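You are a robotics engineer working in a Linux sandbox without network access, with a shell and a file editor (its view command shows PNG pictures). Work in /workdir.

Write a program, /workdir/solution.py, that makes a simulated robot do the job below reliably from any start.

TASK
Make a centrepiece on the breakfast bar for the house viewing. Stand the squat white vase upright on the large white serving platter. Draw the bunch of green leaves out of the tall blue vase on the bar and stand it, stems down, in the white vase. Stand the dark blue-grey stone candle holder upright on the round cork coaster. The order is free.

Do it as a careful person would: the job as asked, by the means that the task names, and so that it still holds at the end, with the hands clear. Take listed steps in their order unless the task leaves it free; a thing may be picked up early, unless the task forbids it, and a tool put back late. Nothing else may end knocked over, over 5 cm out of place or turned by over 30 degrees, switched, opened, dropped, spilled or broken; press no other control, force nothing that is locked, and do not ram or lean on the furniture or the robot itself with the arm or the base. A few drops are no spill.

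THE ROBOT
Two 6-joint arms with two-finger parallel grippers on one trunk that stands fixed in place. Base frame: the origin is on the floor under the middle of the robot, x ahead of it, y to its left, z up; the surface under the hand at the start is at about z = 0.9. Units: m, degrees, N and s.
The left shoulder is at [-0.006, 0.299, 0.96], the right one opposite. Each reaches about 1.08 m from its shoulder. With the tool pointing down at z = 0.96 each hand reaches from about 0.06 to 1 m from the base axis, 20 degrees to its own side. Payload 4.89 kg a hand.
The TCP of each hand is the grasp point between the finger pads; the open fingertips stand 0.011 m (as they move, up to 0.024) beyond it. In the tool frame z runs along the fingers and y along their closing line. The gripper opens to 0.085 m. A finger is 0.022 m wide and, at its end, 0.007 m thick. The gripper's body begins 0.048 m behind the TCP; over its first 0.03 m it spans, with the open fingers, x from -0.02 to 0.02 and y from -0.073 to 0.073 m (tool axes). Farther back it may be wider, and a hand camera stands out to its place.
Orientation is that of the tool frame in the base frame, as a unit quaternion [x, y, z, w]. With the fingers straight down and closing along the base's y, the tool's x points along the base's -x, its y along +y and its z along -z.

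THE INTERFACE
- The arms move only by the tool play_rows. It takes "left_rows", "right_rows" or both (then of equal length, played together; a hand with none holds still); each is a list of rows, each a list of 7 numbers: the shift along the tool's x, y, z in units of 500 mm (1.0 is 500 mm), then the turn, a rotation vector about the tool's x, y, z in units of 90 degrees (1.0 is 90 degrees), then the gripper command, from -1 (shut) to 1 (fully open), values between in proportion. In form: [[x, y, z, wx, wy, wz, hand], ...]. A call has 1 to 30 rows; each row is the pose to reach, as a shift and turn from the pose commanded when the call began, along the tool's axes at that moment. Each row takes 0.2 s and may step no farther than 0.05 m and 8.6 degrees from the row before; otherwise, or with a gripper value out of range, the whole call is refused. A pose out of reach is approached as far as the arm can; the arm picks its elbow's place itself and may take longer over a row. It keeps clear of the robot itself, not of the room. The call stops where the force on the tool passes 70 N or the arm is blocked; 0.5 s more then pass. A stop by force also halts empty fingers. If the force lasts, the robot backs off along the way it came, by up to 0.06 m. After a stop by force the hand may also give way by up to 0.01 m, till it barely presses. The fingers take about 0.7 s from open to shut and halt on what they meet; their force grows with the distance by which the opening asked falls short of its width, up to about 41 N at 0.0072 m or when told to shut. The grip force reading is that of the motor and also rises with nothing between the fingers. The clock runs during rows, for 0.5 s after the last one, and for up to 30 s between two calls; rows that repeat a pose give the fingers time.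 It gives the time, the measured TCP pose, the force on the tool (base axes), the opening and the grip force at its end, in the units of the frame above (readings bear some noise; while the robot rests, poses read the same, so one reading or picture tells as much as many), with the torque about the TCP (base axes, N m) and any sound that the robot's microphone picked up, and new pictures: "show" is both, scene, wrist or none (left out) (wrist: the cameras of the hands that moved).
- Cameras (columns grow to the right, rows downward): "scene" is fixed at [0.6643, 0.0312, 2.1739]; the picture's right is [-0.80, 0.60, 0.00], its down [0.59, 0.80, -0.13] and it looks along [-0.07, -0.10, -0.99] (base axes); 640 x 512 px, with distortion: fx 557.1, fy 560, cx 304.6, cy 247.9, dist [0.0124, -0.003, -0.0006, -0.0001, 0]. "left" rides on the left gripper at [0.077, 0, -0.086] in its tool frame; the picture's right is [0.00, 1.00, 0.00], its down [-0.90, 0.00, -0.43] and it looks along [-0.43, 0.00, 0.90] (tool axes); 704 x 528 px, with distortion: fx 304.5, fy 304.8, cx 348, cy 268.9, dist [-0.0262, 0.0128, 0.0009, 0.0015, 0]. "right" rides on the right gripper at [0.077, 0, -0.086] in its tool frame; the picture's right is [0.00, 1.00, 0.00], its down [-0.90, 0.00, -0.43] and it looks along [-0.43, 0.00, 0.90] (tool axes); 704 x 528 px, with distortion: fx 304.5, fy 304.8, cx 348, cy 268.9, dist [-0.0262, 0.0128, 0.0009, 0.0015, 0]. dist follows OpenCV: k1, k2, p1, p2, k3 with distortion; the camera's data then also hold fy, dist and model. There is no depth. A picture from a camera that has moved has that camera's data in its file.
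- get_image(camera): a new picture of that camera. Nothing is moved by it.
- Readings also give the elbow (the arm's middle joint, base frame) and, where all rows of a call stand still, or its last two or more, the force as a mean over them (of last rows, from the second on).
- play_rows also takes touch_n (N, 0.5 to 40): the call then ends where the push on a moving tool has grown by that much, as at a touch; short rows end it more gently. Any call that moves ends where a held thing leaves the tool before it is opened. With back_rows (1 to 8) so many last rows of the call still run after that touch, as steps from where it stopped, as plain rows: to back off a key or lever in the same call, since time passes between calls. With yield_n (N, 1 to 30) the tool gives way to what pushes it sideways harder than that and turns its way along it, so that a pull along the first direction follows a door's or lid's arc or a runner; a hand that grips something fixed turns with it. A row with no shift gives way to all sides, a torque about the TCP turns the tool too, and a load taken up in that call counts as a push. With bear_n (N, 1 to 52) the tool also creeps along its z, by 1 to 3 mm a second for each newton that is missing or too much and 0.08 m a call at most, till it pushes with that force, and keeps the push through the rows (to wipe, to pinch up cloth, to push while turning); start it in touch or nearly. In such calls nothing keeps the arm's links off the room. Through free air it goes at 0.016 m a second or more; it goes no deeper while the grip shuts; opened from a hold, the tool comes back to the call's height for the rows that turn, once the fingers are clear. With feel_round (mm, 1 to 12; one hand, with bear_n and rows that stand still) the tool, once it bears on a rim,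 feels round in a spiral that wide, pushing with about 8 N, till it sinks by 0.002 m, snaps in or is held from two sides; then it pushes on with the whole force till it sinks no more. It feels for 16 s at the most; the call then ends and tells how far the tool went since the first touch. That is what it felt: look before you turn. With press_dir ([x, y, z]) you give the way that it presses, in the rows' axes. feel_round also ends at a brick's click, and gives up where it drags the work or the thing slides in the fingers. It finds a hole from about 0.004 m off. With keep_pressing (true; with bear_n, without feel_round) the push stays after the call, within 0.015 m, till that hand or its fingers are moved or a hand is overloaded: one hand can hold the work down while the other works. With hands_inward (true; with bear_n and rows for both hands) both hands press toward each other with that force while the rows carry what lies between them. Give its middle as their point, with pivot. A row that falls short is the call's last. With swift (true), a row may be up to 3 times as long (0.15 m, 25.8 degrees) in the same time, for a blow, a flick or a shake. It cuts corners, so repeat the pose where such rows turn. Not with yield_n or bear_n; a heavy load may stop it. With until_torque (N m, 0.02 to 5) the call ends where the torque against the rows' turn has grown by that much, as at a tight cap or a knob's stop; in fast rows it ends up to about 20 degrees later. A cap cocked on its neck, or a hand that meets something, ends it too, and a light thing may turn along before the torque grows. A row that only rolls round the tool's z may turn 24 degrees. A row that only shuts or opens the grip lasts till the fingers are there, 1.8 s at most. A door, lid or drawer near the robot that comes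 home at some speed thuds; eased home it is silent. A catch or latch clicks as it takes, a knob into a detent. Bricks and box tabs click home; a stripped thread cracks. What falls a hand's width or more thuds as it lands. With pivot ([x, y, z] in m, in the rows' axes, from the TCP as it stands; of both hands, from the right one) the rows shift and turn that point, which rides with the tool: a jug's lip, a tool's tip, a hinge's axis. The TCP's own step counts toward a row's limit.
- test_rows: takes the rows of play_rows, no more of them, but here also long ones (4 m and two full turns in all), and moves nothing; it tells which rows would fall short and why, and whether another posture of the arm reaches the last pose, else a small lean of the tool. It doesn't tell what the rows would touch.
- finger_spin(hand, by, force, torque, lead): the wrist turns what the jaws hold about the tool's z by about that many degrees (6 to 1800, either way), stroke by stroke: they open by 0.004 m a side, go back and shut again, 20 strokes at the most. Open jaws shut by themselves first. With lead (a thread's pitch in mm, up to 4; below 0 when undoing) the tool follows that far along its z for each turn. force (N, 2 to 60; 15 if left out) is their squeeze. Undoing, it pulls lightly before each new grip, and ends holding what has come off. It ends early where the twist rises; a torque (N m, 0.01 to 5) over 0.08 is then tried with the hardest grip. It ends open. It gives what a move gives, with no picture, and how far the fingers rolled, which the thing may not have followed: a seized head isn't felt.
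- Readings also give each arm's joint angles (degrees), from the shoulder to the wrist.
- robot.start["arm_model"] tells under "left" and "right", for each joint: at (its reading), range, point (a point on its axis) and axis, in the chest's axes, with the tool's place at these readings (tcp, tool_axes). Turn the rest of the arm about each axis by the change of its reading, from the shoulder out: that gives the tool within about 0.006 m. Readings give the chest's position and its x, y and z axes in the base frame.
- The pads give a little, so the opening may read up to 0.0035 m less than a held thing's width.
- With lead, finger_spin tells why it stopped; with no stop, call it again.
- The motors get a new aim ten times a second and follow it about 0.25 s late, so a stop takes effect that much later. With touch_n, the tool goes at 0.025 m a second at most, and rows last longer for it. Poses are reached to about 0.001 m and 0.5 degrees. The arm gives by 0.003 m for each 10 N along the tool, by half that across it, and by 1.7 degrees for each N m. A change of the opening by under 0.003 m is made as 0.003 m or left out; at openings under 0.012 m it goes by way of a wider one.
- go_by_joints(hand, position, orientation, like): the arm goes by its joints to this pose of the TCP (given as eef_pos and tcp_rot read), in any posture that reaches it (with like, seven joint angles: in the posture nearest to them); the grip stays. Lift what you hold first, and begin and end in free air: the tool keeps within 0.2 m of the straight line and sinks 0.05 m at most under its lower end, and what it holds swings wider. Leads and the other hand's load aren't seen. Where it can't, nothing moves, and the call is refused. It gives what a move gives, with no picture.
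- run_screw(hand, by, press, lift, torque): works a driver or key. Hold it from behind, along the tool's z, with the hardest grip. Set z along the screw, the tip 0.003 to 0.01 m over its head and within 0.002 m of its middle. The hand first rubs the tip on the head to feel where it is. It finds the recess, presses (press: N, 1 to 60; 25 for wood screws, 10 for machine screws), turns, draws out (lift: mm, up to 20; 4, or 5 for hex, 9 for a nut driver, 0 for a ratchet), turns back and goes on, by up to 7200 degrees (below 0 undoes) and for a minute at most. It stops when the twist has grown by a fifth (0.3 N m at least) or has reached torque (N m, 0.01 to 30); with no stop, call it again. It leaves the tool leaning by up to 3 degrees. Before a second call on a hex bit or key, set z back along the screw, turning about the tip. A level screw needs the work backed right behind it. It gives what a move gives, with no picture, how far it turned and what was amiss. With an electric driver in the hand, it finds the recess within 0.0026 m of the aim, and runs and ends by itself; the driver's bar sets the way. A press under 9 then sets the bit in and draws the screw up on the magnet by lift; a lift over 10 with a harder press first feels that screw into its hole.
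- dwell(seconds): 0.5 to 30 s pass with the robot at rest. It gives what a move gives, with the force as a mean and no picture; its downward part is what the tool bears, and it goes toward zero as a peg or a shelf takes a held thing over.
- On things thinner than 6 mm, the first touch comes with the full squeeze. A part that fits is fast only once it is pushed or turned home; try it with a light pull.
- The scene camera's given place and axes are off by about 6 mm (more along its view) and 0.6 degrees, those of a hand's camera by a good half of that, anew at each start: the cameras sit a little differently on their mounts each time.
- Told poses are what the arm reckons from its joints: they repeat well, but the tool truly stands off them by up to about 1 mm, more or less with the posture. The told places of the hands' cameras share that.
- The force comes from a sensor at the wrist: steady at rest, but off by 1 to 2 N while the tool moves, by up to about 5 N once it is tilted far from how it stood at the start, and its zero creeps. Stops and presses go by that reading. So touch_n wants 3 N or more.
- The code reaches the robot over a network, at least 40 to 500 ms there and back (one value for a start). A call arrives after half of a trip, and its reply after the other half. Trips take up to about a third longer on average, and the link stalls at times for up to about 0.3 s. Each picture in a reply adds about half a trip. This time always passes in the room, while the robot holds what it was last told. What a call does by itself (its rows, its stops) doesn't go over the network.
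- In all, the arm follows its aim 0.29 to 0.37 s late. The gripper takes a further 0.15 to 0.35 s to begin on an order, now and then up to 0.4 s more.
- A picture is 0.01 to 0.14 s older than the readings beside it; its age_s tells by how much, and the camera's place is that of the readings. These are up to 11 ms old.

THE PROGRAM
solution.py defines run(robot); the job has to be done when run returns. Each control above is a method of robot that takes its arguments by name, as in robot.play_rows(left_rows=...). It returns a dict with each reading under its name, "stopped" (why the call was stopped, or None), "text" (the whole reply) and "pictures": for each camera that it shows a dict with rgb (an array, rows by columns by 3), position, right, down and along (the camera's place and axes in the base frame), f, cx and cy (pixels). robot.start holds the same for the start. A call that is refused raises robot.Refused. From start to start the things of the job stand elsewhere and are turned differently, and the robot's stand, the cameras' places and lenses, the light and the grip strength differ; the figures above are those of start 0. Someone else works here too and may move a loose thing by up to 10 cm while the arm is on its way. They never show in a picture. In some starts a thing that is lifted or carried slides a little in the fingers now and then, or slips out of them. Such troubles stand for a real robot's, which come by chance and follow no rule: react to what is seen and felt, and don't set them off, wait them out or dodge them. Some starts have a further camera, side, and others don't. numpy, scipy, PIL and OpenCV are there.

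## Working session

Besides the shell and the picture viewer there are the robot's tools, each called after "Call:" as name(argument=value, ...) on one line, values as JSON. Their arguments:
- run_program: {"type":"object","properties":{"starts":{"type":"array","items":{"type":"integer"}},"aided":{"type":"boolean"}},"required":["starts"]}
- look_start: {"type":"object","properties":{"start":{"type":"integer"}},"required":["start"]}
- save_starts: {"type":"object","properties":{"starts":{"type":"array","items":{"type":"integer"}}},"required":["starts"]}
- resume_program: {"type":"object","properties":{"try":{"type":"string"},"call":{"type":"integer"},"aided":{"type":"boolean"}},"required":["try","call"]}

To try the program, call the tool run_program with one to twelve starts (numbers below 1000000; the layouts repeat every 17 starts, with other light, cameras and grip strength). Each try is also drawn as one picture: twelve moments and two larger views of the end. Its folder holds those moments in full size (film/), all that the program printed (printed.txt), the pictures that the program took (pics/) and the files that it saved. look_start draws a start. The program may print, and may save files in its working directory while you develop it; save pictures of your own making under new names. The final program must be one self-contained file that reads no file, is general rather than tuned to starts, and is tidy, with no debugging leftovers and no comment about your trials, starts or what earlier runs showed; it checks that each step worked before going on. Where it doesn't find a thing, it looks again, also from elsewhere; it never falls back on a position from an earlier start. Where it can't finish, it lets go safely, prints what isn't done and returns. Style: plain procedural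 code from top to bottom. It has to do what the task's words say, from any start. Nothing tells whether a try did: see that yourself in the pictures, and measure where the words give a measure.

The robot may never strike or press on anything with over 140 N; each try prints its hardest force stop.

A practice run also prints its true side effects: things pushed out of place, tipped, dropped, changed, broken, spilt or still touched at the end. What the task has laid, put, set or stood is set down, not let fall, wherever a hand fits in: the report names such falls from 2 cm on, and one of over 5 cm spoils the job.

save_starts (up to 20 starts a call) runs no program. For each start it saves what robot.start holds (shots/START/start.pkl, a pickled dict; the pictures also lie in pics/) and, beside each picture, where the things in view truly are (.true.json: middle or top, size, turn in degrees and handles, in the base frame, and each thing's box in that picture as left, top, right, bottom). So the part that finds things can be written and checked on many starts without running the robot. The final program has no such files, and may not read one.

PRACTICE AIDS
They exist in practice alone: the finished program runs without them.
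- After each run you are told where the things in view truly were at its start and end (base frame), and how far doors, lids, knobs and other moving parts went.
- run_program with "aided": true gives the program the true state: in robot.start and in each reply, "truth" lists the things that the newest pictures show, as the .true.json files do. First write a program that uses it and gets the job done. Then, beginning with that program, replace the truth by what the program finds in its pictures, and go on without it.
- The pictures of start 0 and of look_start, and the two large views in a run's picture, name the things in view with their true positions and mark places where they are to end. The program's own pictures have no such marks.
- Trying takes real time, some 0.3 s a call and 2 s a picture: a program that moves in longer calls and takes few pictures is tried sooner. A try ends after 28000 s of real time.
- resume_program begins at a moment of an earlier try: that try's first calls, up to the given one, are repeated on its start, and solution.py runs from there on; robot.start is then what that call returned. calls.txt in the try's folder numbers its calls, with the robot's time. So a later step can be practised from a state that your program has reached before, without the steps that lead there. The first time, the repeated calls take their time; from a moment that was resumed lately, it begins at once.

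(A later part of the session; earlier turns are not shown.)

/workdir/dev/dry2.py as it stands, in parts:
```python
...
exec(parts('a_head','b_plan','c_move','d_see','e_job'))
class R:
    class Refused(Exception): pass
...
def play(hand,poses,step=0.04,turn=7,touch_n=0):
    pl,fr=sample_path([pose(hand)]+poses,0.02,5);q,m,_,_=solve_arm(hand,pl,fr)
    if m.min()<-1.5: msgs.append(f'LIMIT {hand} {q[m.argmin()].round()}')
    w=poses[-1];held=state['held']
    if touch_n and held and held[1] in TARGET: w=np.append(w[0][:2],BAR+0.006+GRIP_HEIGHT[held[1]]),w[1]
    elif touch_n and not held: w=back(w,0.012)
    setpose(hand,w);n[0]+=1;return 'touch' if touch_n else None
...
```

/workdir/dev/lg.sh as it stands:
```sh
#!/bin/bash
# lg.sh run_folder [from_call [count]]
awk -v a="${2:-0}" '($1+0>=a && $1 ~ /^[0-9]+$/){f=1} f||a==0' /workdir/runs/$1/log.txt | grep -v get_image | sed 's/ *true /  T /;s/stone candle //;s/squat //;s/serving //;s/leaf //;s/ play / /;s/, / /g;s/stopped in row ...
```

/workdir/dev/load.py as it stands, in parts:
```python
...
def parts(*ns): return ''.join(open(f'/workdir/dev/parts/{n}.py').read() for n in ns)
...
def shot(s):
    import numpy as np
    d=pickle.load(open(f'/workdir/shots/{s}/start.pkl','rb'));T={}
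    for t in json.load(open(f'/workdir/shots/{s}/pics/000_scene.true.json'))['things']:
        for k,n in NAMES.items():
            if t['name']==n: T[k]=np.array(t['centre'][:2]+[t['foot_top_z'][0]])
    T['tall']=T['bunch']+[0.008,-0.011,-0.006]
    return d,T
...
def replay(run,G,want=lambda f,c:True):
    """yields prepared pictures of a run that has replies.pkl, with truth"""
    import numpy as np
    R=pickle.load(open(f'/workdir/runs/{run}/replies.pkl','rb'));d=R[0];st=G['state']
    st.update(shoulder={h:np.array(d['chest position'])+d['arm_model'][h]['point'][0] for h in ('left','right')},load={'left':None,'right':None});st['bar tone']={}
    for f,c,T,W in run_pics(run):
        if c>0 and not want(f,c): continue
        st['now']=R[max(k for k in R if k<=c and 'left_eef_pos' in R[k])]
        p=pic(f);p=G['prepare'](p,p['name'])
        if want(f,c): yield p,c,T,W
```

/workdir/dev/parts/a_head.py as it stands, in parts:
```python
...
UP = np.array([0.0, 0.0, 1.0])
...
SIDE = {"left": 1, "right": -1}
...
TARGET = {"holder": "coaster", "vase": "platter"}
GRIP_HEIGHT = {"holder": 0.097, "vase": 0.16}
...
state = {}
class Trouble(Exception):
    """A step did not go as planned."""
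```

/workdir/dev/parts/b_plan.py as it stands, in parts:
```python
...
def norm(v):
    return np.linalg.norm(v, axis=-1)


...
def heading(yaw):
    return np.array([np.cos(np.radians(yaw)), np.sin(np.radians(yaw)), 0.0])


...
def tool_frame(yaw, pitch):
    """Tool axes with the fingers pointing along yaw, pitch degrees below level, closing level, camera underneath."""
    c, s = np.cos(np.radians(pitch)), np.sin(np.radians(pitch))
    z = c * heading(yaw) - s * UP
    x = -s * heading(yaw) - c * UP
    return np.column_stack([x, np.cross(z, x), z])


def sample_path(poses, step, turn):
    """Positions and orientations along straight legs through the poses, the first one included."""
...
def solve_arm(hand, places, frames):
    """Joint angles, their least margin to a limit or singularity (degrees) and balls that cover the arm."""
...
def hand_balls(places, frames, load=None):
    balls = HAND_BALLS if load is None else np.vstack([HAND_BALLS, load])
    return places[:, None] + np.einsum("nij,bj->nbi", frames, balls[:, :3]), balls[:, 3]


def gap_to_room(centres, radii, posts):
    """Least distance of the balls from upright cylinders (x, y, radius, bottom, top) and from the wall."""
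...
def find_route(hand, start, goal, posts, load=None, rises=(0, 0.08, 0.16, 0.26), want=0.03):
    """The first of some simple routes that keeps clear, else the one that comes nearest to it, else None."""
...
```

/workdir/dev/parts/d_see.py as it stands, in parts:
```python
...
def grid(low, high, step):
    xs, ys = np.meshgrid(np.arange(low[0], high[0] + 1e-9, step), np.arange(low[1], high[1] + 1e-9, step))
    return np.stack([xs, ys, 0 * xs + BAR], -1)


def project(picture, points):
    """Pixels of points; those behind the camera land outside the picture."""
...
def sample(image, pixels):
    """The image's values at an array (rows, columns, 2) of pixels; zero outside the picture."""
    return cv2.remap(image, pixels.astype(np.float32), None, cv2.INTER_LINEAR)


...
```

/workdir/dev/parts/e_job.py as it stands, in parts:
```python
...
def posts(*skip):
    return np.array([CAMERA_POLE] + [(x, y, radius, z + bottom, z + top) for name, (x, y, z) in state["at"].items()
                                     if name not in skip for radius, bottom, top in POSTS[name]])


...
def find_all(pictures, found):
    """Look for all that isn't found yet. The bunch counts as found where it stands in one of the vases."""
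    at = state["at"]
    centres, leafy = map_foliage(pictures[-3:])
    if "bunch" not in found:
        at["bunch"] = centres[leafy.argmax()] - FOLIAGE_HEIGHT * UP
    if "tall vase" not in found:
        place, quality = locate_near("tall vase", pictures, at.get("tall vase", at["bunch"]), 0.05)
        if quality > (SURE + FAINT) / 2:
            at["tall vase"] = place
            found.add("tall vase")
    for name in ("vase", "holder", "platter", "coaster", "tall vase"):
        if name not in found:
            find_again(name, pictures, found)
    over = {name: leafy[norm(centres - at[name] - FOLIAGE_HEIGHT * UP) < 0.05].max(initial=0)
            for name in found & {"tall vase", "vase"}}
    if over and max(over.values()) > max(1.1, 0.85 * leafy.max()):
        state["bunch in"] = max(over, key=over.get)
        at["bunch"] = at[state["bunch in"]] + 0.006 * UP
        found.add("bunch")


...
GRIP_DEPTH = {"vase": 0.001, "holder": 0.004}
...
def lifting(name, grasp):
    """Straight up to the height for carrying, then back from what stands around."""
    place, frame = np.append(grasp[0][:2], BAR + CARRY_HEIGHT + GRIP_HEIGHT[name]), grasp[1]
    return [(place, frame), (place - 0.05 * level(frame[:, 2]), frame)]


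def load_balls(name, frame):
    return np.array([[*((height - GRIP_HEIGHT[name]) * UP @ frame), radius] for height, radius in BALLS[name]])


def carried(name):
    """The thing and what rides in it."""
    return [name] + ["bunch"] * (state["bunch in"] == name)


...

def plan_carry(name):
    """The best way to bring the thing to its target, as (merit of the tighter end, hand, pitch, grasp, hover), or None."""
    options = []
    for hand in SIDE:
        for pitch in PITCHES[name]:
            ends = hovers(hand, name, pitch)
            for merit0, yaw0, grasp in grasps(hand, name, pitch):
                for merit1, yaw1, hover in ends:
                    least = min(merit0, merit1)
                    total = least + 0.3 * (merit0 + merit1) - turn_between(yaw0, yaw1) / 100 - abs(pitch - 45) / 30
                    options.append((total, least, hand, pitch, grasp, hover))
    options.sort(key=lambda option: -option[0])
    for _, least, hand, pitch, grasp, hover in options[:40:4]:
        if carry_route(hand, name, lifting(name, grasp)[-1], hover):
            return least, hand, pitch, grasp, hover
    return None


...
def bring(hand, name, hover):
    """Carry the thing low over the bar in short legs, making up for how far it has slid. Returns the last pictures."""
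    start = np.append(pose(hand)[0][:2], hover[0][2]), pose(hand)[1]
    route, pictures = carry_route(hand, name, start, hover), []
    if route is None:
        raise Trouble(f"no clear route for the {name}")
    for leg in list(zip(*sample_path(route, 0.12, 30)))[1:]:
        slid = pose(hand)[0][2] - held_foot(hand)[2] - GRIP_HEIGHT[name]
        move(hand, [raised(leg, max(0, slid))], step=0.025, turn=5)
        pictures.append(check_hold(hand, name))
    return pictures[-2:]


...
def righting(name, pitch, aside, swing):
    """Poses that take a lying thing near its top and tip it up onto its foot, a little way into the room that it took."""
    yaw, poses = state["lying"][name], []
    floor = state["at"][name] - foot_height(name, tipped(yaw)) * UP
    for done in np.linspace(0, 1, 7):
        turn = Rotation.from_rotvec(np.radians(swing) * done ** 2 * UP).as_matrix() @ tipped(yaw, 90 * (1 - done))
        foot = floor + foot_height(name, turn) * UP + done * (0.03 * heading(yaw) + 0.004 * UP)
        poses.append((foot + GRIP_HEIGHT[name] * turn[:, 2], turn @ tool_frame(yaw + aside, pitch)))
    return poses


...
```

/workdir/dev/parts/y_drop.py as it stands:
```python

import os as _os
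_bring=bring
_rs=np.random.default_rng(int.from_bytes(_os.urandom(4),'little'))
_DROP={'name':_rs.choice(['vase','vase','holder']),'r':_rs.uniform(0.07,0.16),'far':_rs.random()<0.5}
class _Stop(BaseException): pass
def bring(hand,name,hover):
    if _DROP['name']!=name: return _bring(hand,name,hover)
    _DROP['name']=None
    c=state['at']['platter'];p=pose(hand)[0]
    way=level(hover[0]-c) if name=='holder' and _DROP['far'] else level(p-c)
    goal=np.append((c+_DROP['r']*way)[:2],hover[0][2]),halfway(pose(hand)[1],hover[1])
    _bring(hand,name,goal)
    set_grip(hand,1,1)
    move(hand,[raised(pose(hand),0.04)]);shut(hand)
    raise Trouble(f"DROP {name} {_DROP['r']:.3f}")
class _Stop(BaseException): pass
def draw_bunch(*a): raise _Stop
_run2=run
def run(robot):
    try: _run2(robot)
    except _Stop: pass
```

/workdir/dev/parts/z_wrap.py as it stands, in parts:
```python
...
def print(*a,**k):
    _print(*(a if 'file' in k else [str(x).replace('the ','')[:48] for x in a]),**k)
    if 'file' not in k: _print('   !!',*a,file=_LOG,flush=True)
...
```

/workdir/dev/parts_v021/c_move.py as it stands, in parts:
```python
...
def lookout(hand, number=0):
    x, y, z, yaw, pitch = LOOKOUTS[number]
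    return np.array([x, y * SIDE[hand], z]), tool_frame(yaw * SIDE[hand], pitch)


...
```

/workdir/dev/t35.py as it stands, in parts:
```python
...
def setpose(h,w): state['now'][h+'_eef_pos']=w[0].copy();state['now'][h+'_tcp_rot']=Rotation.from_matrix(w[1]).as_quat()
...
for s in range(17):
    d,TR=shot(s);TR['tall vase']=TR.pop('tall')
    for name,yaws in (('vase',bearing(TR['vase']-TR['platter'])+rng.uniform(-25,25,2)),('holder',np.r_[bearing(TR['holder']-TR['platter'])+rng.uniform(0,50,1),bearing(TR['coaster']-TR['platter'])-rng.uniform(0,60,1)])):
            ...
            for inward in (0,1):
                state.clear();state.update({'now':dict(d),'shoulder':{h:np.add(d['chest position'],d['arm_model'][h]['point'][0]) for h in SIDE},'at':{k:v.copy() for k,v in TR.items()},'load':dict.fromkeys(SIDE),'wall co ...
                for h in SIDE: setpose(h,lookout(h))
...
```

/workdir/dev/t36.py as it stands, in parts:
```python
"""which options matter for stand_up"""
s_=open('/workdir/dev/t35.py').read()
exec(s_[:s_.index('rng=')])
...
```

Call:
run_program(starts=[1,2,3,4,5,9,10,13], aided=true)

```text
start 1: the program ran to its end; ended at 298 s after 156 calls; force stops 0; side effects: candle holder tipped; picture: runs/024_start1/film.png
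truly, at the start (base frame, m): stone candle holder middle [0.684, -0.272, 0.962], turned -68.0 degrees; coaster middle [0.392, 0.504, 0.903], turned 117.0 degrees; squat vase middle [0.65, -0.015, 0.988], turned -15.0 degrees; serving platter middle [0.377, 0.021, 0.912], turned -65.0 degrees; leaf bunch middle [0.75, -0.32, 1.092], turned -90.0 degrees; white vase top [0.65, -0.015, 0.906], turned -15.0 degrees
truly, at the end (base frame, m): stone candle holder middle [0.337, 0.019, 0.939], turned -18.0 degrees; coaster middle [0.392, 0.504, 0.903], turned 117.0 degrees; squat vase middle [0.65, -0.015, 0.988], turned -15.0 degrees; serving platter middle [0.376, 0.021, 0.912], turned -65.0 degrees; leaf bunch middle [0.75, -0.32, 1.092], turned -90.0 degrees; white vase top [0.65, -0.015, 0.906], turned -15.0 degrees
DROP holder 0.125
holder has moved by 0.022 m
right hand was stopped: stopped in row 4 (right 
right hand was stopped: stopped in row 5 (right 
left hand was stopped: stopped in row 9 (left ha
holder has moved by 0.067 m
holder has moved by 0.064 m
holder has moved by 0.062 m
left hand was stopped: stopped in row 7 (left ha
holder has moved by 0.067 m
holder has moved by 0.064 m
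holder has moved by 0.066 m
Not done, or not seen to be done: candle holder

start 2: the program ran to its end; ended at 221 s after 133 calls; force stops 0; side effects: none; picture: runs/024_start2/film.png
truly, at the start (base frame, m): stone candle holder middle [0.734, -0.272, 0.962], turned -68.0 degrees; coaster middle [0.555, 0.416, 0.903], turned 24.0 degrees; squat vase middle [0.771, -0.095, 0.988], turned -40.0 degrees; serving platter middle [0.49, -0.07, 0.912], turned -156.0 degrees; leaf bunch middle [0.8, -0.32, 1.092], turned -90.0 degrees; white vase top [0.771, -0.095, 0.906], turned -40.0 degrees
truly, at the end (base frame, m): stone candle holder middle [0.553, 0.416, 0.968], turned -37.0 degrees; coaster middle [0.555, 0.416, 0.903], turned 24.0 degrees; squat vase middle [0.491, -0.066, 0.993], turned -43.0 degrees; serving platter middle [0.49, -0.07, 0.912], turned -156.0 degrees; leaf bunch middle [0.8, -0.32, 1.092], turned -90.0 degrees
truly, parts that move: kettle switch turns from 0 (shut) to 14 (open) degrees: 0 at the start, 0 to 0 on the way, 0 at the end
holder has moved by 0.057 m
DROP vase 0.131

start 3: the program ran to its end; ended at 266 s after 141 calls; force stops 0; side effects: none; picture: runs/024_start3/film.png
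truly, at the start (base frame, m): stone candle holder middle [0.684, -0.272, 0.962], turned -68.0 degrees; coaster middle [0.501, 0.495, 0.903], turned 59.0 degrees; squat vase middle [0.857, -0.018, 0.988], turned -173.0 degrees; serving platter middle [0.433, -0.018, 0.912], turned -100.0 degrees; leaf bunch middle [0.75, -0.32, 1.092], turned -90.0 degrees
truly, at the end (base frame, m): stone candle holder middle [0.497, 0.497, 0.968], turned 12.0 degrees; coaster middle [0.501, 0.495, 0.903], turned 59.0 degrees; squat vase middle [0.428, -0.017, 0.993], turned -174.0 degrees; serving platter middle [0.433, -0.018, 0.912], turned -100.0 degrees; leaf bunch middle [0.75, -0.32, 1.092], turned -90.0 degrees
truly, parts that move: kettle switch turns from 0 (shut) to 14 (open) degrees: 0 at the start, 0 to 0 on the way, 0 at the end
vase has moved by 0.089 m
DROP vase 0.139

start 4: the program ran to its end; ended at 161 s after 92 calls; force stops 0; side effects: none; picture: runs/024_start4/film.png
truly, at the start (base frame, m): stone candle holder middle [0.684, -0.222, 0.962], turned -68.0 degrees; coaster middle [0.456, 0.4, 0.903], turned 122.0 degrees; squat vase middle [0.738, 0.022, 0.988], turned 67.0 degrees; serving platter middle [0.458, 0.005, 0.912], turned 82.0 degrees; leaf bunch middle [0.75, -0.27, 1.092], turned -90.0 degrees
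truly, at the end (base frame, m): stone candle holder middle [0.458, 0.401, 0.968], turned 14.0 degrees; coaster middle [0.456, 0.4, 0.903], turned 122.0 degrees; squat vase middle [0.458, 0.007, 0.993], turned 71.0 degrees; serving platter middle [0.457, 0.004, 0.912], turned 82.0 degrees; leaf bunch middle [0.75, -0.27, 1.092], turned -90.0 degrees
DROP vase 0.116

start 5: the program ran to its end; ended at 210 s after 126 calls; force stops 0; side effects: none; picture: runs/024_start5/film.png
truly, at the start (base frame, m): stone candle holder middle [0.684, -0.222, 0.962], turned -68.0 degrees; coaster middle [0.374, 0.41, 0.903], turned 97.0 degrees; squat vase middle [0.735, -0.028, 0.988], turned 19.0 degrees; serving platter middle [0.451, -0.007, 0.912], turned 73.0 degrees; leaf bunch middle [0.75, -0.27, 1.092], turned -90.0 degrees
truly, at the end (base frame, m): stone candle holder middle [0.379, 0.411, 0.968], turned -26.0 degrees; coaster middle [0.374, 0.409, 0.903], turned 98.0 degrees; squat vase middle [0.453, -0.006, 0.993], turned 19.0 degrees; serving platter middle [0.452, -0.007, 0.912], turned 74.0 degrees; leaf bunch middle [0.75, -0.27, 1.092], turned -90.0 degrees
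DROP holder 0.086

start 9: the program ran to its end; ended at 227 s after 129 calls; force stops 0; side effects: none; picture: runs/024_start9/film.png
truly, at the start (base frame, m): stone candle holder middle [0.734, -0.272, 0.962], turned -68.0 degrees; coaster middle [0.631, 0.188, 0.903], turned 18.0 degrees; squat vase middle [0.766, -0.033, 0.988], turned 18.0 degrees; serving platter middle [0.413, 0.126, 0.912], turned 89.0 degrees; leaf bunch middle [0.8, -0.32, 1.092], turned -90.0 degrees; white vase top [0.766, -0.033, 0.906], turned 18.0 degrees
truly, at the end (base frame, m): stone candle holder middle [0.638, 0.184, 0.968], turned -68.0 degrees; coaster middle [0.631, 0.188, 0.903], turned 18.0 degrees; squat vase middle [0.415, 0.121, 0.993], turned 14.0 degrees; serving platter middle [0.413, 0.126, 0.912], turned 89.0 degrees; leaf bunch middle [0.8, -0.32, 1.092], turned -90.0 degrees
DROP vase 0.129
vase has moved by 0.075 m

start 10: the program ran to its end; ended at 164 s after 97 calls; force stops 0; side effects: none; picture: runs/024_start10/film.png
truly, at the start (base frame, m): stone candle holder middle [0.684, -0.222, 0.962], turned -68.0 degrees; coaster middle [0.45, 0.553, 0.903], turned 64.0 degrees; squat vase middle [0.658, 0.044, 0.988], turned -99.0 degrees; serving platter middle [0.375, 0.146, 0.912], turned -100.0 degrees; leaf bunch middle [0.75, -0.27, 1.092], turned -90.0 degrees
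truly, at the end (base frame, m): stone candle holder middle [0.455, 0.548, 0.968], turned 31.0 degrees; coaster middle [0.45, 0.553, 0.903], turned 64.0 degrees; squat vase middle [0.386, 0.153, 0.993], turned -56.0 degrees; serving platter middle [0.374, 0.146, 0.912], turned -100.0 degrees; leaf bunch middle [0.75, -0.27, 1.092], turned -90.0 degrees
truly, parts that move: kettle switch turns from 0 (shut) to 14 (open) degrees: 0 at the start, 0 to 0 on the way, 0 at the end
DROP vase 0.093

start 13: the program ran to its end; ended at 218 s after 108 calls; force stops 0; side effects: none; picture: runs/024_start13/film.png
truly, at the start (base frame, m): stone candle holder middle [0.734, -0.272, 0.962], turned -68.0 degrees; coaster middle [0.518, 0.341, 0.903], turned 97.0 degrees; squat vase middle [0.888, -0.084, 0.988], turned -5.0 degrees; serving platter middle [0.448, -0.101, 0.912], turned 23.0 degrees; leaf bunch middle [0.8, -0.32, 1.092], turned -90.0 degrees
truly, at the end (base frame, m): stone candle holder middle [0.52, 0.345, 0.968], turned -8.0 degrees; coaster middle [0.518, 0.341, 0.903], turned 98.0 degrees; squat vase middle [0.455, -0.104, 0.993], turned 62.0 degrees; serving platter middle [0.447, -0.101, 0.912], turned 24.0 degrees; leaf bunch middle [0.8, -0.32, 1.092], turned -90.0 degrees
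vase has moved by 0.081 m
DROP vase 0.103
```

```bash
cd /workdir/dev; n=$(grep -B8 'DROP' ../runs/024_start1/log.txt | grep -oE '^[0-9]+' | head -1); ./lg.sh 024_start1 $n 400 | grep -vE 'locate (tall|platter|coaster|vase)|map_fol|plan_carry vase|T (tall|plat|bunch|tea|coas)| 2 \[0.4[12]' | head -90
```

```text
   # check_hold foot [378 145 943] tilt 0 err [-3 -1 1]
28 38.7 right 2 [0.3786 0.146 1.0393] F [1.9 0.6 0.6] w 0.0851 0.1   
  T holder [0.381 0.151 0.986] -18.0 3 0.922
29 39.9 right 3 [0.3789 0.1462 1.0799] F [1.9 1.1 0.1] w 0.0851 0.0   
  T holder [0.381 0.132 0.984] -19.0 13 0.913
30 41.8 right 2 [0.3784 0.1451 1.08] F [1.4 0.9 0.7] w 0.0 19.8   
31 42.6 right 1 [0.3784 0.1451 1.08] F [1.1 0.7 0.7] w 0.0 20.1   
   !! DROP holder 0.125
32 43.7 right 2 [0.3784 0.1451 1.08] F [1.3 0.9 0.8] w 0.0 19.6   
33 44.5 right 1 [0.3784 0.1451 1.08] F [1.4 0.9 0.5] w 0.0 20.0   
34 46.2 right 2 [0.3784 0.1451 1.08] F [1.3 0.9 0.7] w 0.0206 0.1   
35 47.8 right 5 [0.3785 0.1452 1.1094] F [1.8 0.9 1.0] w 0.0206 0.2   
36 49.6 right 2 [0.3785 0.1452 1.1095] F [1.7 0.8 1.0] w 0.0847 0.0   
37 51.7 right 7 [0.2888 0.113 1.1646] F [2.0 1.0 0.6] w 0.0847 0.1   
40 56.7 right 16 [0.4205 -0.3798 1.3798] F [1.1 0.1 0.1] w 0.0847 0.1   
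   # locate holder [376 129 906] err [-5 -3] q 0.59 [0.1 0.17 0.3 0.29]
   # plan_carry holder 7.0 right p45 y60 y60
44 67.4 right 16 [0.3357 0.0563 1.0874] F [1.6 -0.2 1.1] w 0.0847 0.1   
   # locate holder [386 149 905] err [5 17] q 0.23 [0.23]
   !! the holder has moved by 0.022 m
46 69.7 right 7 [0.2973 -0.0107 1.1648] F [1.8 0.4 0.6] w 0.0847 0.0   
49 74.4 right 14 [0.4212 -0.3804 1.3797] F [0.3 0.8 0.1] w 0.0847 0.0   
   # locate holder [384 147 906] err [3 15] q 0.59 [0.32 0.16 0.19 0.27]
   # plan_carry holder 7.0 right p45 y60 y60
53 85.8 right 16 [0.3416 0.0736 1.0872] F [1.9 0.3 1.4] w 0.0847 0.0   
   # locate holder [385 147 905] err [4 15] q 0.24 [0.24]
55 88.0 right 4 [0.355 0.0954 1.0661] F [1.5 0.1 0.7] w 0.0847 0.0  touch 
   # locate holder [384 146 906] err [3 14] q 0.23 [0.23]
57 90.0 right 4 [0.365 0.1135 1.045] F [1.6 -0.3 1.4] w 0.0847 0.1  touch 
   # locate holder [383 146 906] err [2 14] q 0.27 [0.27]
59 93.0 right 5 [0.3801 0.1408 1.0147] F [1.1 -0.2 3.5] w 0.0851 0.5  touch STOP touch
  T holder [0.381 0.133 0.983] -20.0 11 0.913
   !! the right hand was stopped: STOP touch
60 95.1 right 7 [0.341 0.0729 1.0917] F [1.6 0.5 1.5] w 0.0847 0.0   
  T holder [0.373 0.115 0.98] -44.0 13 0.909
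63 100.1 right 16 [0.4189 -0.3808 1.3799] F [0.2 -0.3 -0.7] w 0.0847 0.1   
   # locate holder [375 127 906] err [2 12] q 0.56 [0.25 0.27 0.19 0.3]
   # plan_carry holder 7.0 right p45 y60 y60
67 111.9 right 16 [0.3303 0.0533 1.0871] F [2.0 -1.0 1.4] w 0.0847 0.1   
   # locate holder [383 137 906] err [10 22] q 0.23 [0.23]
69 114.4 right 4 [0.3507 0.0795 1.0659] F [1.1 -0.2 1.3] w 0.0847 0.0  touch 
   # locate holder [378 130 906] err [5 15] q 0.19 [0.19]
71 116.4 right 4 [0.3599 0.0984 1.0454] F [1.7 -0.1 1.6] w 0.0847 0.2  touch 
   # locate holder [384 142 906] err [11 27] q 0.21 [0.21]
73 119.5 right 6 [0.3756 0.1276 1.0137] F [0.7 0.8 2.1] w 0.0847 0.4  touch STOP touch
  T holder [0.374 0.115 0.98] -45.0 13 0.909
   !! the right hand was stopped: STOP touch
74 121.5 right 7 [0.3366 0.0601 1.0906] F [1.2 1.0 0.7] w 0.0847 0.0   
  T holder [0.335 0.028 0.939] -19.0 90 0.888
77 126.5 right 16 [0.4218 -0.38 1.3802] F [1.1 0.4 0.0] w 0.0847 0.0   
   # locate holder [327 59 906] err [-8 31] q 0.38 [-0.14 0.19 0.2 -0.07]
   # find_lying True [354 87 940] {'holder': 250} q 0.43
   # plan_righting ('left' (30 0 0))
81 142.2 left 17 [0.3004 -0.0609 1.0445] F [0.4 -0.1 1.4] w 0.0851 0.0   
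   # find_lying True [362 89 940] {'holder': np.int64(250)} q 0.37
83 148.6 left 9 [0.3287 -0.0024 0.9403] F [0.2 0.3 1.1] w 0.0851 0.0  touch 
84 150.8 left 2 [0.3283 -0.0025 0.9404] F [0.0 0.5 0.7] w 0.0672 25.9   
  T holder [0.337 0.027 0.939] -18.0 90 0.888
85 151.7 left 1 [0.3283 -0.0025 0.9404] F [-0.2 0.4 0.9] w 0.0672 25.6   
86 154.0 left 26 [0.3302 0.0003 0.9807] F [0.4 0.5 1.6] w 0.0493 3.3   STOP the held thing left the tool
  T holder [0.335 0.021 0.939] -17.0 90 0.888
   !! the left hand was stopped: STOP the held thing left the tool
87 155.6 left 2 [0.3306 0.0 0.9869] F [-0.3 2.6 13.7] w 0.0388 24.0   
  T holder [0.336 0.02 0.939] -17.0 90 0.888
88 156.5 left 1 [0.3306 0.0 0.9869] F [-0.5 2.7 13.5] w 0.0388 23.4   
89 157.6 left 1 [0.3309 0.0 0.9901] F [-0.7 1.7 5.8] w 0.0336 11.0  touch STOP touch
90 160.1 left 2 [0.3307 -0.0005 0.9902] F [-0.4 -0.2 0.6] w 0.0847 0.1   
  T holder [0.336 0.02 0.939] -18.0 90 0.888
91 162.1 left 7 [0.329 -0.0018 1.097] F [0.6 0.2 -0.3] w 0.0847 0.0   
93 166.1 left 16 [0.4198 0.3776 1.3818] F [0.5 -0.3 0.5] w 0.0847 0.0   
   # locate holder [338 50 906] err [2 30] q 0.51 [0.29 0.22 0.22 -0.07]
   # plan_carry holder 7.0 right p45 y100 y90
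98 179.0 right 14 [0.3549 -0.0334 1.086] F [1.4 -0.4 1.1] w 0.0847 0.1   
   # locate holder [320 -15 906] err [-16 -35] q 0.11 [0.11]
   !! the holder has moved by 0.067 m
100 181.3 right 7 [0.368 -0.1098 1.1647] F [1.7 0.3 0.9] w 0.0847 0.1   
103 185.9 right 14 [0.4189 -0.3802 1.3802] F [0.7 0.2 0.0] w 0.0847 0.0   
   # locate holder [327 52 906] err [-9 32] q 0.44 [-0.06 0.22 0.22 -0.06]
   # plan_carry holder 7.0 right p45 y100 y90
107 197.0 right 14 [0.3426 -0.0312 1.0867] F [2.3 0.1 0.3] w 0.0847 0.0   
   # locate holder [321 -11 906] err [-15 -31] q 0.12 [0.12]
   !! the holder has moved by 0.064 m
109 199.2 right 7 [0.3559 -0.1076 1.1644] F [1.0 0.2 0.9] w 0.0847 0.1   
112 203.8 right 14 [0.4221 -0.3804 1.3802] F [1.5 0.8 -0.2] w 0.0847 0.0   
   # locate holder [327 53 906] err [-9 33] q 0.43 [-0.08 0.21 0.22 -0.07]
   # plan_carry holder 7.0 right p45 y100 y90
116 214.7 right 14 [0.3413 -0.0291 1.0893] F [1.4 0.0 1.0] w 0.0847 0.1   
   # locate holder [321 -9 906] err [-15 -29] q 0.12 [0.12]
   !! the holder has moved by 0.062 m
118 216.9 right 7 [0.3549 -0.1065 1.1663] F [1.4 0.1 0.9] w 0.0847 0.0   
```

```bash
cd /workdir/dev; cat > t38.py <<'E'
"""can the holder go round the platter?"""
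s_=open('/workdir/dev/t35.py').read()
exec(s_[:s_.index('rng=')])
def carry_route(hand,name,start,hover):
    if name=='vase' or not strict: return find_route(hand,start,hover,posts(name,*TARGET.values()),load_balls(name,hover[1]),rises=(0,))
    load=np.vstack([load_balls(name,hover[1]),[*((-0.025-GRIP_HEIGHT[name])*UP@hover[1]),0.02]])
    return find_route(hand,start,hover,posts(name,'coaster'),load,rises=(0,))
for s in range(int(sys.argv[1]),17,2):
    out=[]
    for strict,moved in ((0,0),(1,0),(1,1)):
        d,TR=shot(s);TR['tall vase']=TR.pop('tall')
        state.clear();state.update({'now':dict(d),'shoulder':{h:np.add(d['chest position'],d['arm_model'][h]['point'][0]) for h in SIDE},'at':TR,'load':dict.fromkeys(SIDE),'wall corner':TR['tall vase'][:2]+[0.073,0.156],'bunch in':'tall vase'})
        for h in SIDE: setpose(h,lookout(h))
        if moved: TR['vase']=TR['platter']+0.005*UP
        t=time.time();p=plan_carry('holder')
        if not p: out.append('none');continue
        r=carry_route(p[1],'holder',lifting('holder',p[3])[-1],p[4]);pl=sample_path(r,0.005,90)[0];rr=norm((pl-TR['platter'])[:,:2])
        out.append(f"m{p[0]:.1f} {p[1][0]} len {len(pl)*0.005:.2f} ring {((rr>0.055)&(rr<0.165)).sum()*0.005:.2f} t{time.time()-t:.0f}")
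    print(s,' | '.join(out),flush=True)
E
python3 t38.py 0 > /tmp/a & python3 t38.py 1 >/tmp/b; wait; sort -n /tmp/a /tmp/b
```

```text
0 m5.8 r len 0.74 ring 0.25 t0 | m5.8 r len 0.87 ring 0.00 t1 | m5.8 r len 0.87 ring 0.00 t1
1 m5.8 r len 0.85 ring 0.21 t0 | none | m4.3 l len 0.95 ring 0.00 t2
2 m5.8 r len 0.70 ring 0.24 t0 | m5.7 l len 0.70 ring 0.02 t2 | none
3 m5.8 r len 0.77 ring 0.07 t0 | m5.8 r len 0.78 ring 0.00 t1 | m4.3 r len 0.76 ring 0.00 t2
4 m5.7 r len 0.65 ring 0.24 t0 | m5.7 r len 0.77 ring 0.00 t1 | m4.1 r len 0.70 ring 0.00 t1
5 m5.7 r len 0.68 ring 0.28 t0 | m5.7 r len 0.73 ring 0.00 t1 | m3.4 r len 0.70 ring 0.00 t2
6 m5.7 r len 0.58 ring 0.23 t0 | none | none
7 m4.5 l len 0.84 ring 0.30 t0 | m4.5 l len 0.97 ring 0.00 t1 | m3.9 l len 0.91 ring 0.00 t1
8 m4.1 l len 0.86 ring 0.15 t0 | m4.1 l len 0.88 ring 0.00 t0 | m5.2 l len 0.86 ring 0.00 t0
9 m5.8 l len 0.47 ring 0.00 t0 | m5.8 l len 0.47 ring 0.00 t1 | m5.8 r len 0.45 ring 0.00 t0
10 m5.7 r len 0.84 ring 0.19 t0 | none | m4.5 l len 0.79 ring 0.00 t1
11 m3.8 r len 0.74 ring 0.03 t0 | m3.8 r len 0.76 ring 0.00 t0 | m5.8 r len 0.74 ring 0.00 t0
12 m3.8 r len 0.83 ring 0.24 t0 | m3.8 r len 1.05 ring 0.00 t1 | m5.8 r len 0.93 ring 0.00 t1
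13 m5.8 r len 0.62 ring 0.00 t0 | m5.8 r len 0.62 ring 0.00 t0 | m4.7 l len 0.60 ring 0.00 t1
14 m5.7 l len 0.84 ring 0.00 t0 | m5.7 l len 0.84 ring 0.00 t0 | m4.5 l len 0.84 ring 0.00 t1
15 m5.8 r len 0.74 ring 0.19 t0 | m5.8 r len 0.79 ring 0.00 t1 | m4.5 r len 0.75 ring 0.00 t3
16 m5.8 r len 0.77 ring 0.25 t0 | m5.8 r len 0.81 ring 0.00 t1 | m4.5 r len 0.81 ring 0.00 t2
```

```bash
cd /workdir/dev; python3 - <<'E'
import sys; sys.path.insert(0,'/workdir/dev')
from load import *
exec(parts('a_head','b_plan','c_move','d_see'))
ims=[]
for s in (0,1,2,6,7,8,10,12):
    d,T=shot(s);p=d['pictures']['scene']
    g=grid((0.2,-0.5),(1.1,0.9),0.004);g[...,2]+=0.02
    im=sample(p['rgb'][:,:,::-1].copy(),project(p,g)).transpose(1,0,2)[::-1,::-1].copy()
    for x in np.arange(0.3,1.1,0.1):
        for y in np.arange(-0.4,0.9,0.1): cv2.circle(im,(int((0.9-y)/0.004),int((1.1-x)/0.004)),1,(0,255,255) if abs(y)>0.01 and abs(x-0.7)>0.01 else (0,0,255),-1)
    cv2.putText(im,str(s),(5,15),0,0.5,(255,255,255));ims.append(im)
cv2.imwrite('m.png',np.vstack([np.hstack(ims[:4]),np.hstack(ims[4:])]))
E
```

```text
(no output)
```

View /workdir/dev/m.png

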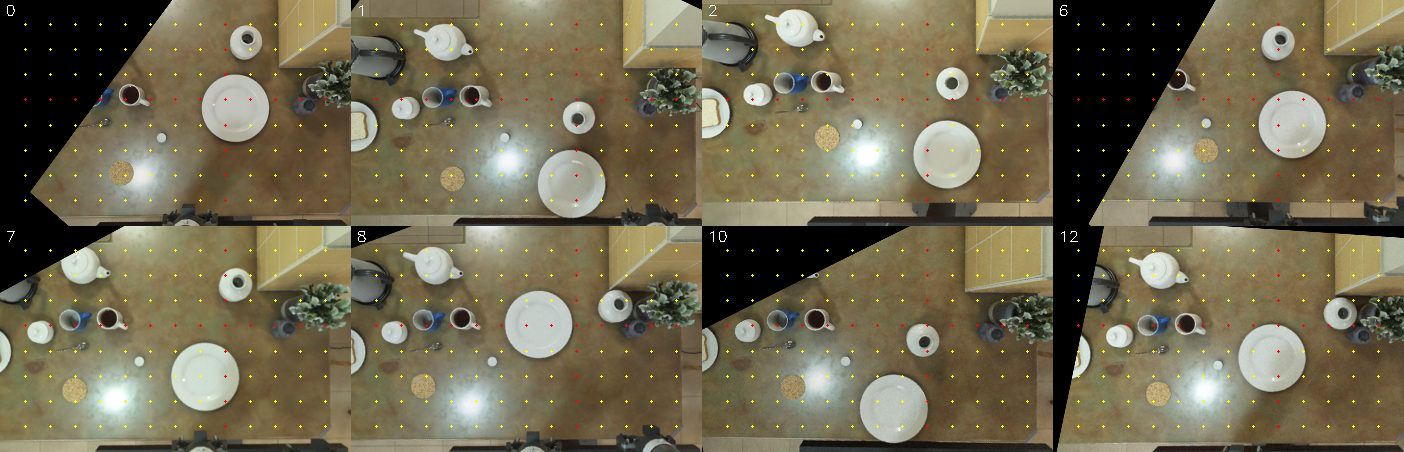

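```bash
cd /workdir/dev; python3 - <<'E'
p='parts/e_job.py';s=open(p).read()
def rep(a,b):
    global s
    assert s.count(a)==1,a
    s=s.replace(a,b)
a=s.index('def carry_route');b=s.index('def plan_carry')
s=s[:a]+'''def carry_route(hand, name, start, hover, over_platter):
    """A level route for the thing. Unless it may pass over the platter, the spot under it keeps off that, too."""
    load, ignored = load_balls(name, hover[1]), [*carried(name), "coaster"]
    if over_platter:
        ignored.append("platter")
    else:
        load = np.vstack([load, [*(-(GRIP_HEIGHT[name] + 0.025) * UP @ hover[1]), 0.02]])
    return find_route(hand, start, hover, posts(*ignored), load, rises=(0,))


'''+s[b:]
rep('''    for _, least, hand, pitch, grasp, hover in options[:40:4]:
        if carry_route(hand, name, lifting(name, grasp)[-1], hover):''','''    for over_platter, (_, least, hand, pitch, grasp, hover) in product((False, True), options[:40:4]):
        if carry_route(hand, name, lifting(name, grasp)[-1], hover, over_platter):''')
rep('''    route, pictures = carry_route(hand, name, start, hover), []
''','''    route = carry_route(hand, name, start, hover, False) or carry_route(hand, name, start, hover, True)
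''')
rep('''        raise Trouble(f"no clear route for the {name}")
''','''        raise Trouble(f"no clear route for the {name}")
    pictures = []
''')
rep('''        poses.append((foot + GRIP_HEIGHT[name] * turn[:, 2], turn @ tool_frame(yaw + aside, pitch)))''',
'''        grip = GRIP_HEIGHT[name] * UP + GRIP_DEPTH[name] * heading(yaw + aside)
        poses.append((foot + turn @ grip, turn @ tool_frame(yaw + aside, pitch)))''')
open(p,'w').write(s)
for f in ('dry.py','dry2.py'):
    s=open(f).read()
    rep("    w=poses[-1];held","""    C=np.array([[-.04,.75,.045,0,1.0],[-.07,.69,.02,0,.99],[-.04,.9,.045,0,1.0],[-.086,1.02,.05,0,.99],[.17,.85,.08,0,1.06],[.13,.75,.02,0,1.03],[.12,1.15,.11,0,1.15]]);C[:,:2]+=TR['tall vase'][:2]
    _,_,ab,ar=solve_arm(hand,pl,fr);tb,tr=hand_balls(pl,fr,state['load'][hand]);wc=state['wall corner'];state['wall corner']=None
    g=gap_to_room(np.concatenate([ab,tb],1),np.r_[ar,tr],C);state['wall corner']=wc
    if g<0.025: msgs.append(f'CLUTTER {hand} {g:.3f} {state["held"]}')
    if state['held'] and state['held'][1]=='holder':
        r=norm((pl-TR['platter'])[:,:2]);RING[0]+=((r>.055)&(r<.165))[1:]@norm(np.diff(pl,axis=0));RING[1]+=norm(np.diff(pl,axis=0)).sum()
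        if pl[:,0].min()<TR['tall vase'][0]-0.47 or pl[:,1].min()<TR['tall vase'][1]-0.06: msgs.append('EDGE')
    w=poses[-1];held""")
    s=s.replace("class R:","RING=[0,0]\nclass R:")
    s+="builtins.print('ring share',RING[0]/RING[1])\n"
    open(f,'w').write(s)
E
timeout 570 python3 dry.py 0 4 > /tmp/a 2>&1 & timeout 570 python3 dry2.py 0 60 > /tmp/b 2>&1; wait; cut -c1-330 /tmp/a /tmp/b
```

```text
0 0 None 60 10 ['the right hand was stopped: touch', 'Not done, or not seen to be done: the candle'] {'vase': [0.924, -0.093], 'holder': [0.684, -0.322]}
0 1 None 60 45 ['the right hand was stopped: touch', 'Not done, or not seen to be done: the candle'] {'vase': [0.65, -0.015], 'holder': [0.684, -0.272]}
0 2 None 60 20 ['the right hand was stopped: touch', 'Not done, or not seen to be done: the candle'] {'vase': [0.771, -0.095], 'holder': [0.734, -0.272]}
0 3 None 60 12 ['the right hand was stopped: touch', 'Not done, or not seen to be done: the candle'] {'vase': [0.857, -0.018], 'holder': [0.684, -0.272]}
0 4 None 60 14 ['the right hand was stopped: touch', 'Not done, or not seen to be done: the candle'] {'vase': [0.738, 0.022], 'holder': [0.684, -0.222]}
0 5 None 60 17 ['the right hand was stopped: touch', 'Not done, or not seen to be done: the candle'] {'vase': [0.735, -0.028], 'holder': [0.684, -0.222]}
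0 6 None 60 30 ['the right hand was stopped: touch', 'Not done, or not seen to be done: the candle'] {'vase': [0.917, 0.017], 'holder': [0.734, -0.272]}
0 7 None 60 15 ['the left hand was stopped: touch', 'Not done, or not seen to be done: the candle'] {'vase': [0.849, -0.033], 'holder': [0.684, -0.222]}
0 8 None 60 14 ['the left hand was stopped: touch', 'Not done, or not seen to be done: the candle'] {'vase': [0.768, -0.14], 'holder': [0.684, -0.222]}
0 9 None 60 13 ['the left hand was stopped: touch', 'Not done, or not seen to be done: the candle'] {'vase': [0.766, -0.033], 'holder': [0.734, -0.272]}
0 10 None 60 57 ['the right hand was stopped: touch', 'Not done, or not seen to be done: the candle'] {'vase': [0.658, 0.044], 'holder': [0.684, -0.222]}
0 11 None 60 16 ['the right hand was stopped: touch', 'the left hand was stopped: touch', 'Not done, or not seen to be done: the candle'] {'vase': [0.768, -0.24], 'holder': [0.684, -0.322]}
0 12 None 60 19 ['the left hand was stopped: touch', 'the right hand was stopped: touch', 'Not done, or not seen to be done: the candle'] {'vase': [0.768, -0.24], 'holder': [0.684, -0.322]}
0 13 None 60 13 ['the right hand was stopped: touch', 'Not done, or not seen to be done: the candle'] {'vase': [0.888, -0.084], 'holder': [0.734, -0.272]}
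0 14 None 60 13 ['the left hand was stopped: touch', 'Not done, or not seen to be done: the candle'] {'vase': [0.937, -0.103], 'holder': [0.734, -0.272]}
0 15 None 60 15 ['the right hand was stopped: touch', 'Not done, or not seen to be done: the candle'] {'vase': [0.954, -0.115], 'holder': [0.684, -0.272]}
0 16 None 60 15 ['the right hand was stopped: touch', 'Not done, or not seen to be done: the candle'] {'vase': [0.779, -0.162], 'holder': [0.684, -0.322]}
seed 0 over
1 0 holder 59 14 ['the right hand was stopped: touch', 'Not done, or not seen to be done: the candle'] {'vase': [0.924, -0.093], 'holder': [0.606, -0.261]}
1 1 vase 60 58 ['the right hand was stopped: touch', 'Not done, or not seen to be done: the candle'] {'vase': [0.65, -0.015], 'holder': [0.684, -0.272]}
1 2 vase 60 25 ['the right hand was stopped: touch', 'Not done, or not seen to be done: the candle'] {'vase': [0.771, -0.095], 'holder': [0.734, -0.272]}
1 3 holder 59 12 ['the left hand was stopped: touch', 'the right hand was stopped: touch', 'Not done, or not seen to be done: the candle'] {'vase': [0.857, -0.018], 'holder': [0.711, -0.194]}
1 4 holder 59 32 ['the right hand was stopped: touch', 'Not done, or not seen to be done: the candle'] {'vase': [0.738, 0.022], 'holder': [0.612, -0.252]}
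1 5 vase 60 21 ['the right hand was stopped: touch', 'Not done, or not seen to be done: the candle'] {'vase': [0.735, -0.028], 'holder': [0.684, -0.222]}
1 6 holder 59 41 ['the right hand was stopped: touch', 'Not done, or not seen to be done: the candle'] {'vase': [0.917, 0.017], 'holder': [0.665, -0.28]}
1 7 vase 60 16 ['the left hand was stopped: touch', 'Not done, or not seen to be done: the candle'] {'vase': [0.849, -0.033], 'holder': [0.684, -0.222]}
0 holder 59 10 ['the left hand was stopped: touch', 'Not done, or not seen to be done: the candle'] {'vase': [0.874, -0.09], 'platter': [0.475, 0.022], 'coaster': [0.61, 0.604], 'holder': [0.684, -0.322], 'tall vase': [0.758, -0.381]} {'vase': [0.874, -0.09], 'holder': [0.706, -0.255]}
1 holder 59 12 ['the right hand was stopped: touch', 'Not done, or not seen to be done: the candle'] {'vase': [0.773, -0.083], 'platter': [0.375, 0.095], 'coaster': [0.513, 0.328], 'holder': [0.684, -0.222], 'tall vase': [0.758, -0.281]} {'vase': [0.773, -0.083], 'holder': [0.644, -0.261]}
2 vase 60 11 ['the right hand was stopped: touch', 'Not done, or not seen to be done: the candle'] {'vase': [0.737, -0.002], 'platter': [0.397, 0.053], 'coaster': [0.566, 0.264], 'holder': [0.734, -0.272], 'tall vase': [0.808, -0.331]} {'vase': [0.737, -0.002], 'holder': [0.734, -0.272]}
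3 holder 59 15 ['the right hand was stopped: touch', 'Not done, or not seen to be done: the candle'] {'vase': [0.692, -0.027], 'platter': [0.405, -0.004], 'coaster': [0.507, 0.374], 'holder': [0.684, -0.272], 'tall vase': [0.758, -0.331]} {'vase': [0.692, -0.027], 'holder': [0.643, -0.316]}
4 None 60 11 ['the right hand was stopped: touch', 'Not done, or not seen to be done: the candle'] {'vase': [0.806, 0.047], 'platter': [0.394, 0.055], 'coaster': [0.468, 0.544], 'holder': [0.684, -0.322], 'tall vase': [0.758, -0.381]} {'vase': [0.806, 0.047], 'holder': [0.684, -0.322]}
5 None 60 12 ['the right hand was stopped: touch', 'Not done, or not seen to be done: the candle'] {'vase': [0.902, -0.093], 'platter': [0.466, -0.096], 'coaster': [0.47, 0.364], 'holder': [0.684, -0.322], 'tall vase': [0.758, -0.381]} {'vase': [0.902, -0.093], 'holder': [0.684, -0.322]}
6 None 60 12 ['the right hand was stopped: touch', 'Not done, or not seen to be done: the candle'] {'vase': [0.747, -0.043], 'platter': [0.408, -0.097], 'coaster': [0.6, 0.182], 'holder': [0.734, -0.272], 'tall vase': [0.808, -0.331]} {'vase': [0.747, -0.043], 'holder': [0.734, -0.272]}
7 holder 59 12 ['the left hand was stopped: touch', 'Not done, or not seen to be done: the candle'] {'vase': [0.931, -0.014], 'platter': [0.444, -0.029], 'coaster': [0.606, 0.18], 'holder': [0.684, -0.322], 'tall vase': [0.758, -0.381]} {'vase': [0.931, -0.014], 'holder': [0.61, -0.306]}
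8 vase 60 11 ['the right hand was stopped: touch', 'Not done, or not seen to be done: the candle'] {'vase': [0.96, -0.153], 'platter': [0.643, 0.126], 'coaster': [0.472, 0.378], 'holder': [0.684, -0.322], 'tall vase': [0.758, -0.381]} {'vase': [0.96, -0.153], 'holder': [0.684, -0.322]}
9 None 60 11 ['the right hand was stopped: touch', 'Not done, or not seen to be done: the candle'] {'vase': [0.959, -0.011], 'platter': [0.476, 0.082], 'coaster': [0.447, 0.516], 'holder': [0.734, -0.272], 'tall vase': [0.808, -0.331]} {'vase': [0.959, -0.011], 'holder': [0.734, -0.272]}
10 None 60 43 ['the right hand was stopped: touch', 'Not done, or not seen to be done: the candle'] {'vase': [0.707, 0.002], 'platter': [0.418, 0.029], 'coaster': [0.402, 0.492], 'holder': [0.734, -0.272], 'tall vase': [0.808, -0.331]} {'vase': [0.707, 0.002], 'holder': [0.734, -0.272]}
11 vase 60 14 ['the right hand was stopped: touch', 'the left hand was stopped: touch', 'Not done, or not seen to be done: the candle'] {'vase': [0.802, -0.067], 'platter': [0.375, -0.071], 'coaster': [0.621, 0.21], 'holder': [0.734, -0.272], 'tall vase': [0.808, -0.331]} {'vase': [0.802, -0.067], 'holder': [0.734, -0.272]}
12 None 60 17 ['the right hand was stopped: touch', 'the left hand was stopped: touch', 'Not done, or not seen to be done: the candle'] {'vase': [0.834, -0.034], 'platter': [0.554, 0.041], 'coaster': [0.615, 0.307], 'holder': [0.684, -0.222], 'tall vase': [0.758, -0.281]} {'vase': [0.834, -0.034], 'holder': [0.684, -0.222]}
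13 None 60 13 ['the left hand was stopped: touch', 'Not done, or not seen to be done: the candle'] {'vase': [0.917, -0.003], 'platter': [0.457, -0.09], 'coaster': [0.626, 0.458], 'holder': [0.684, -0.272], 'tall vase': [0.758, -0.331]} {'vase': [0.917, -0.003], 'holder': [0.684, -0.272]}
14 None 60 16 ['the right hand was stopped: touch', 'Not done, or not seen to be done: the candle'] {'vase': [0.872, -0.108], 'platter': [0.567, 0.093], 'coaster': [0.382, 0.473], 'holder': [0.734, -0.272], 'tall vase': [0.808, -0.331]} {'vase': [0.872, -0.108], 'holder': [0.734, -0.272]}
15 None 60 55 ['the left hand was stopped: touch', 'Not done, or not seen to be done: the candle'] {'vase': [0.747, 0.026], 'platter': [0.53, 0.153], 'coaster': [0.576, 0.535], 'holder': [0.684, -0.322], 'tall vase': [0.758, -0.381]} {'vase': [0.747, 0.026], 'holder': [0.684, -0.322]}
16 None 60 39 ['the right hand was stopped: touch', 'the left hand was stopped: touch', 'Not done, or not seen to be done: the candle'] {'vase': [0.951, 0.049], 'platter': [0.599, -0.066], 'coaster': [0.473, 0.305], 'holder': [0.684, -0.272], 'tall vase': [0.758, -0.331]} {'vase': [0.951, 0.049], 'holder': [0.684, -0.272]}
17 None 60 13 ['the right hand was stopped: touch', 'Not done, or not seen to be done: the candle'] {'vase': [0.838, -0.026], 'platter': [0.37, -0.042], 'coaster': [0.531, 0.216], 'holder': [0.734, -0.272], 'tall vase': [0.808, -0.331]} {'vase': [0.838, -0.026], 'holder': [0.734, -0.272]}
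18 None 60 13 ['the left hand was stopped: touch', 'Not done, or not seen to be done: the candle'] {'vase': [0.827, -0.105], 'platter': [0.408, -0.025], 'coaster': [0.568, 0.592], 'holder': [0.734, -0.272], 'tall vase': [0.808, -0.331]} {'vase': [0.827, -0.105], 'holder': [0.734, -0.272]}
19 holder 59 17 ['the left hand was stopped: touch', 'Not done, or not seen to be done: the candle'] {'vase': [0.871, -0.061], 'platter': [0.518, 0.01], 'coaster': [0.543, 0.597], 'holder': [0.734, -0.272], 'tall vase': [0.808, -0.331]} {'vase': [0.871, -0.061], 'holder': [0.65, -0.233]}
20 holder 59 43 ['the right hand was stopped: touch', 'Not done, or not seen to be done: the candle'] {'vase': [0.96, -0.039], 'platter': [0.523, 0.064], 'coaster': [0.439, 0.316], 'holder': [0.684, -0.222], 'tall vase': [0.758, -0.281]} {'vase': [0.96, -0.039], 'holder': [0.643, -0.182]}
21 None 60 15 ['the right hand was stopped: touch', 'the left hand was stopped: touch', 'Not done, or not seen to be done: the candle'] {'vase': [0.836, -0.034], 'platter': [0.396, 0.061], 'coaster': [0.636, 0.371], 'holder': [0.684, -0.222], 'tall vase': [0.758, -0.281]} {'vase': [0.836, -0.034], 'holder': [0.684, -0.222]}
22 vase 60 14 ['the right hand was stopped: touch', 'Not done, or not seen to be done: the candle'] {'vase': [0.868, 0.011], 'platter': [0.621, 0.004], 'coaster': [0.388, 0.263], 'holder': [0.734, -0.272], 'tall vase': [0.808, -0.331]} {'vase': [0.868, 0.011], 'holder': [0.734, -0.272]}
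23 holder 59 42 ['the left hand was stopped: touch', 'Not done, or not seen to be done: the candle'] {'vase': [0.738, -0.132], 'platter': [0.556, 0.076], 'coaster': [0.537, 0.517], 'holder': [0.684, -0.272], 'tall vase': [0.758, -0.331]} {'vase': [0.738, -0.132], 'holder': [0.601, -0.245]}
24 vase 60 51 ['the left hand was stopped: touch', 'Not done, or not seen to be done: the candle'] {'vase': [0.771, -0.075], 'platter': [0.544, 0.043], 'coaster': [0.522, 0.577], 'holder': [0.734, -0.272], 'tall vase': [0.808, -0.331]} {'vase': [0.771, -0.075], 'holder': [0.734, -0.272]}
25 vase 60 25 ['the right hand was stopped: touch', 'the left hand was stopped: touch', 'Not done, or not seen to be done: the candle'] {'vase': [0.946, -0.055], 'platter': [0.686, 0.025], 'coaster': [0.578, 0.403], 'holder': [0.684, -0.322], 'tall vase': [0.758, -0.381]} {'vase': [0.946, -0.055], 'holder': [0.684, -0.322]}
```

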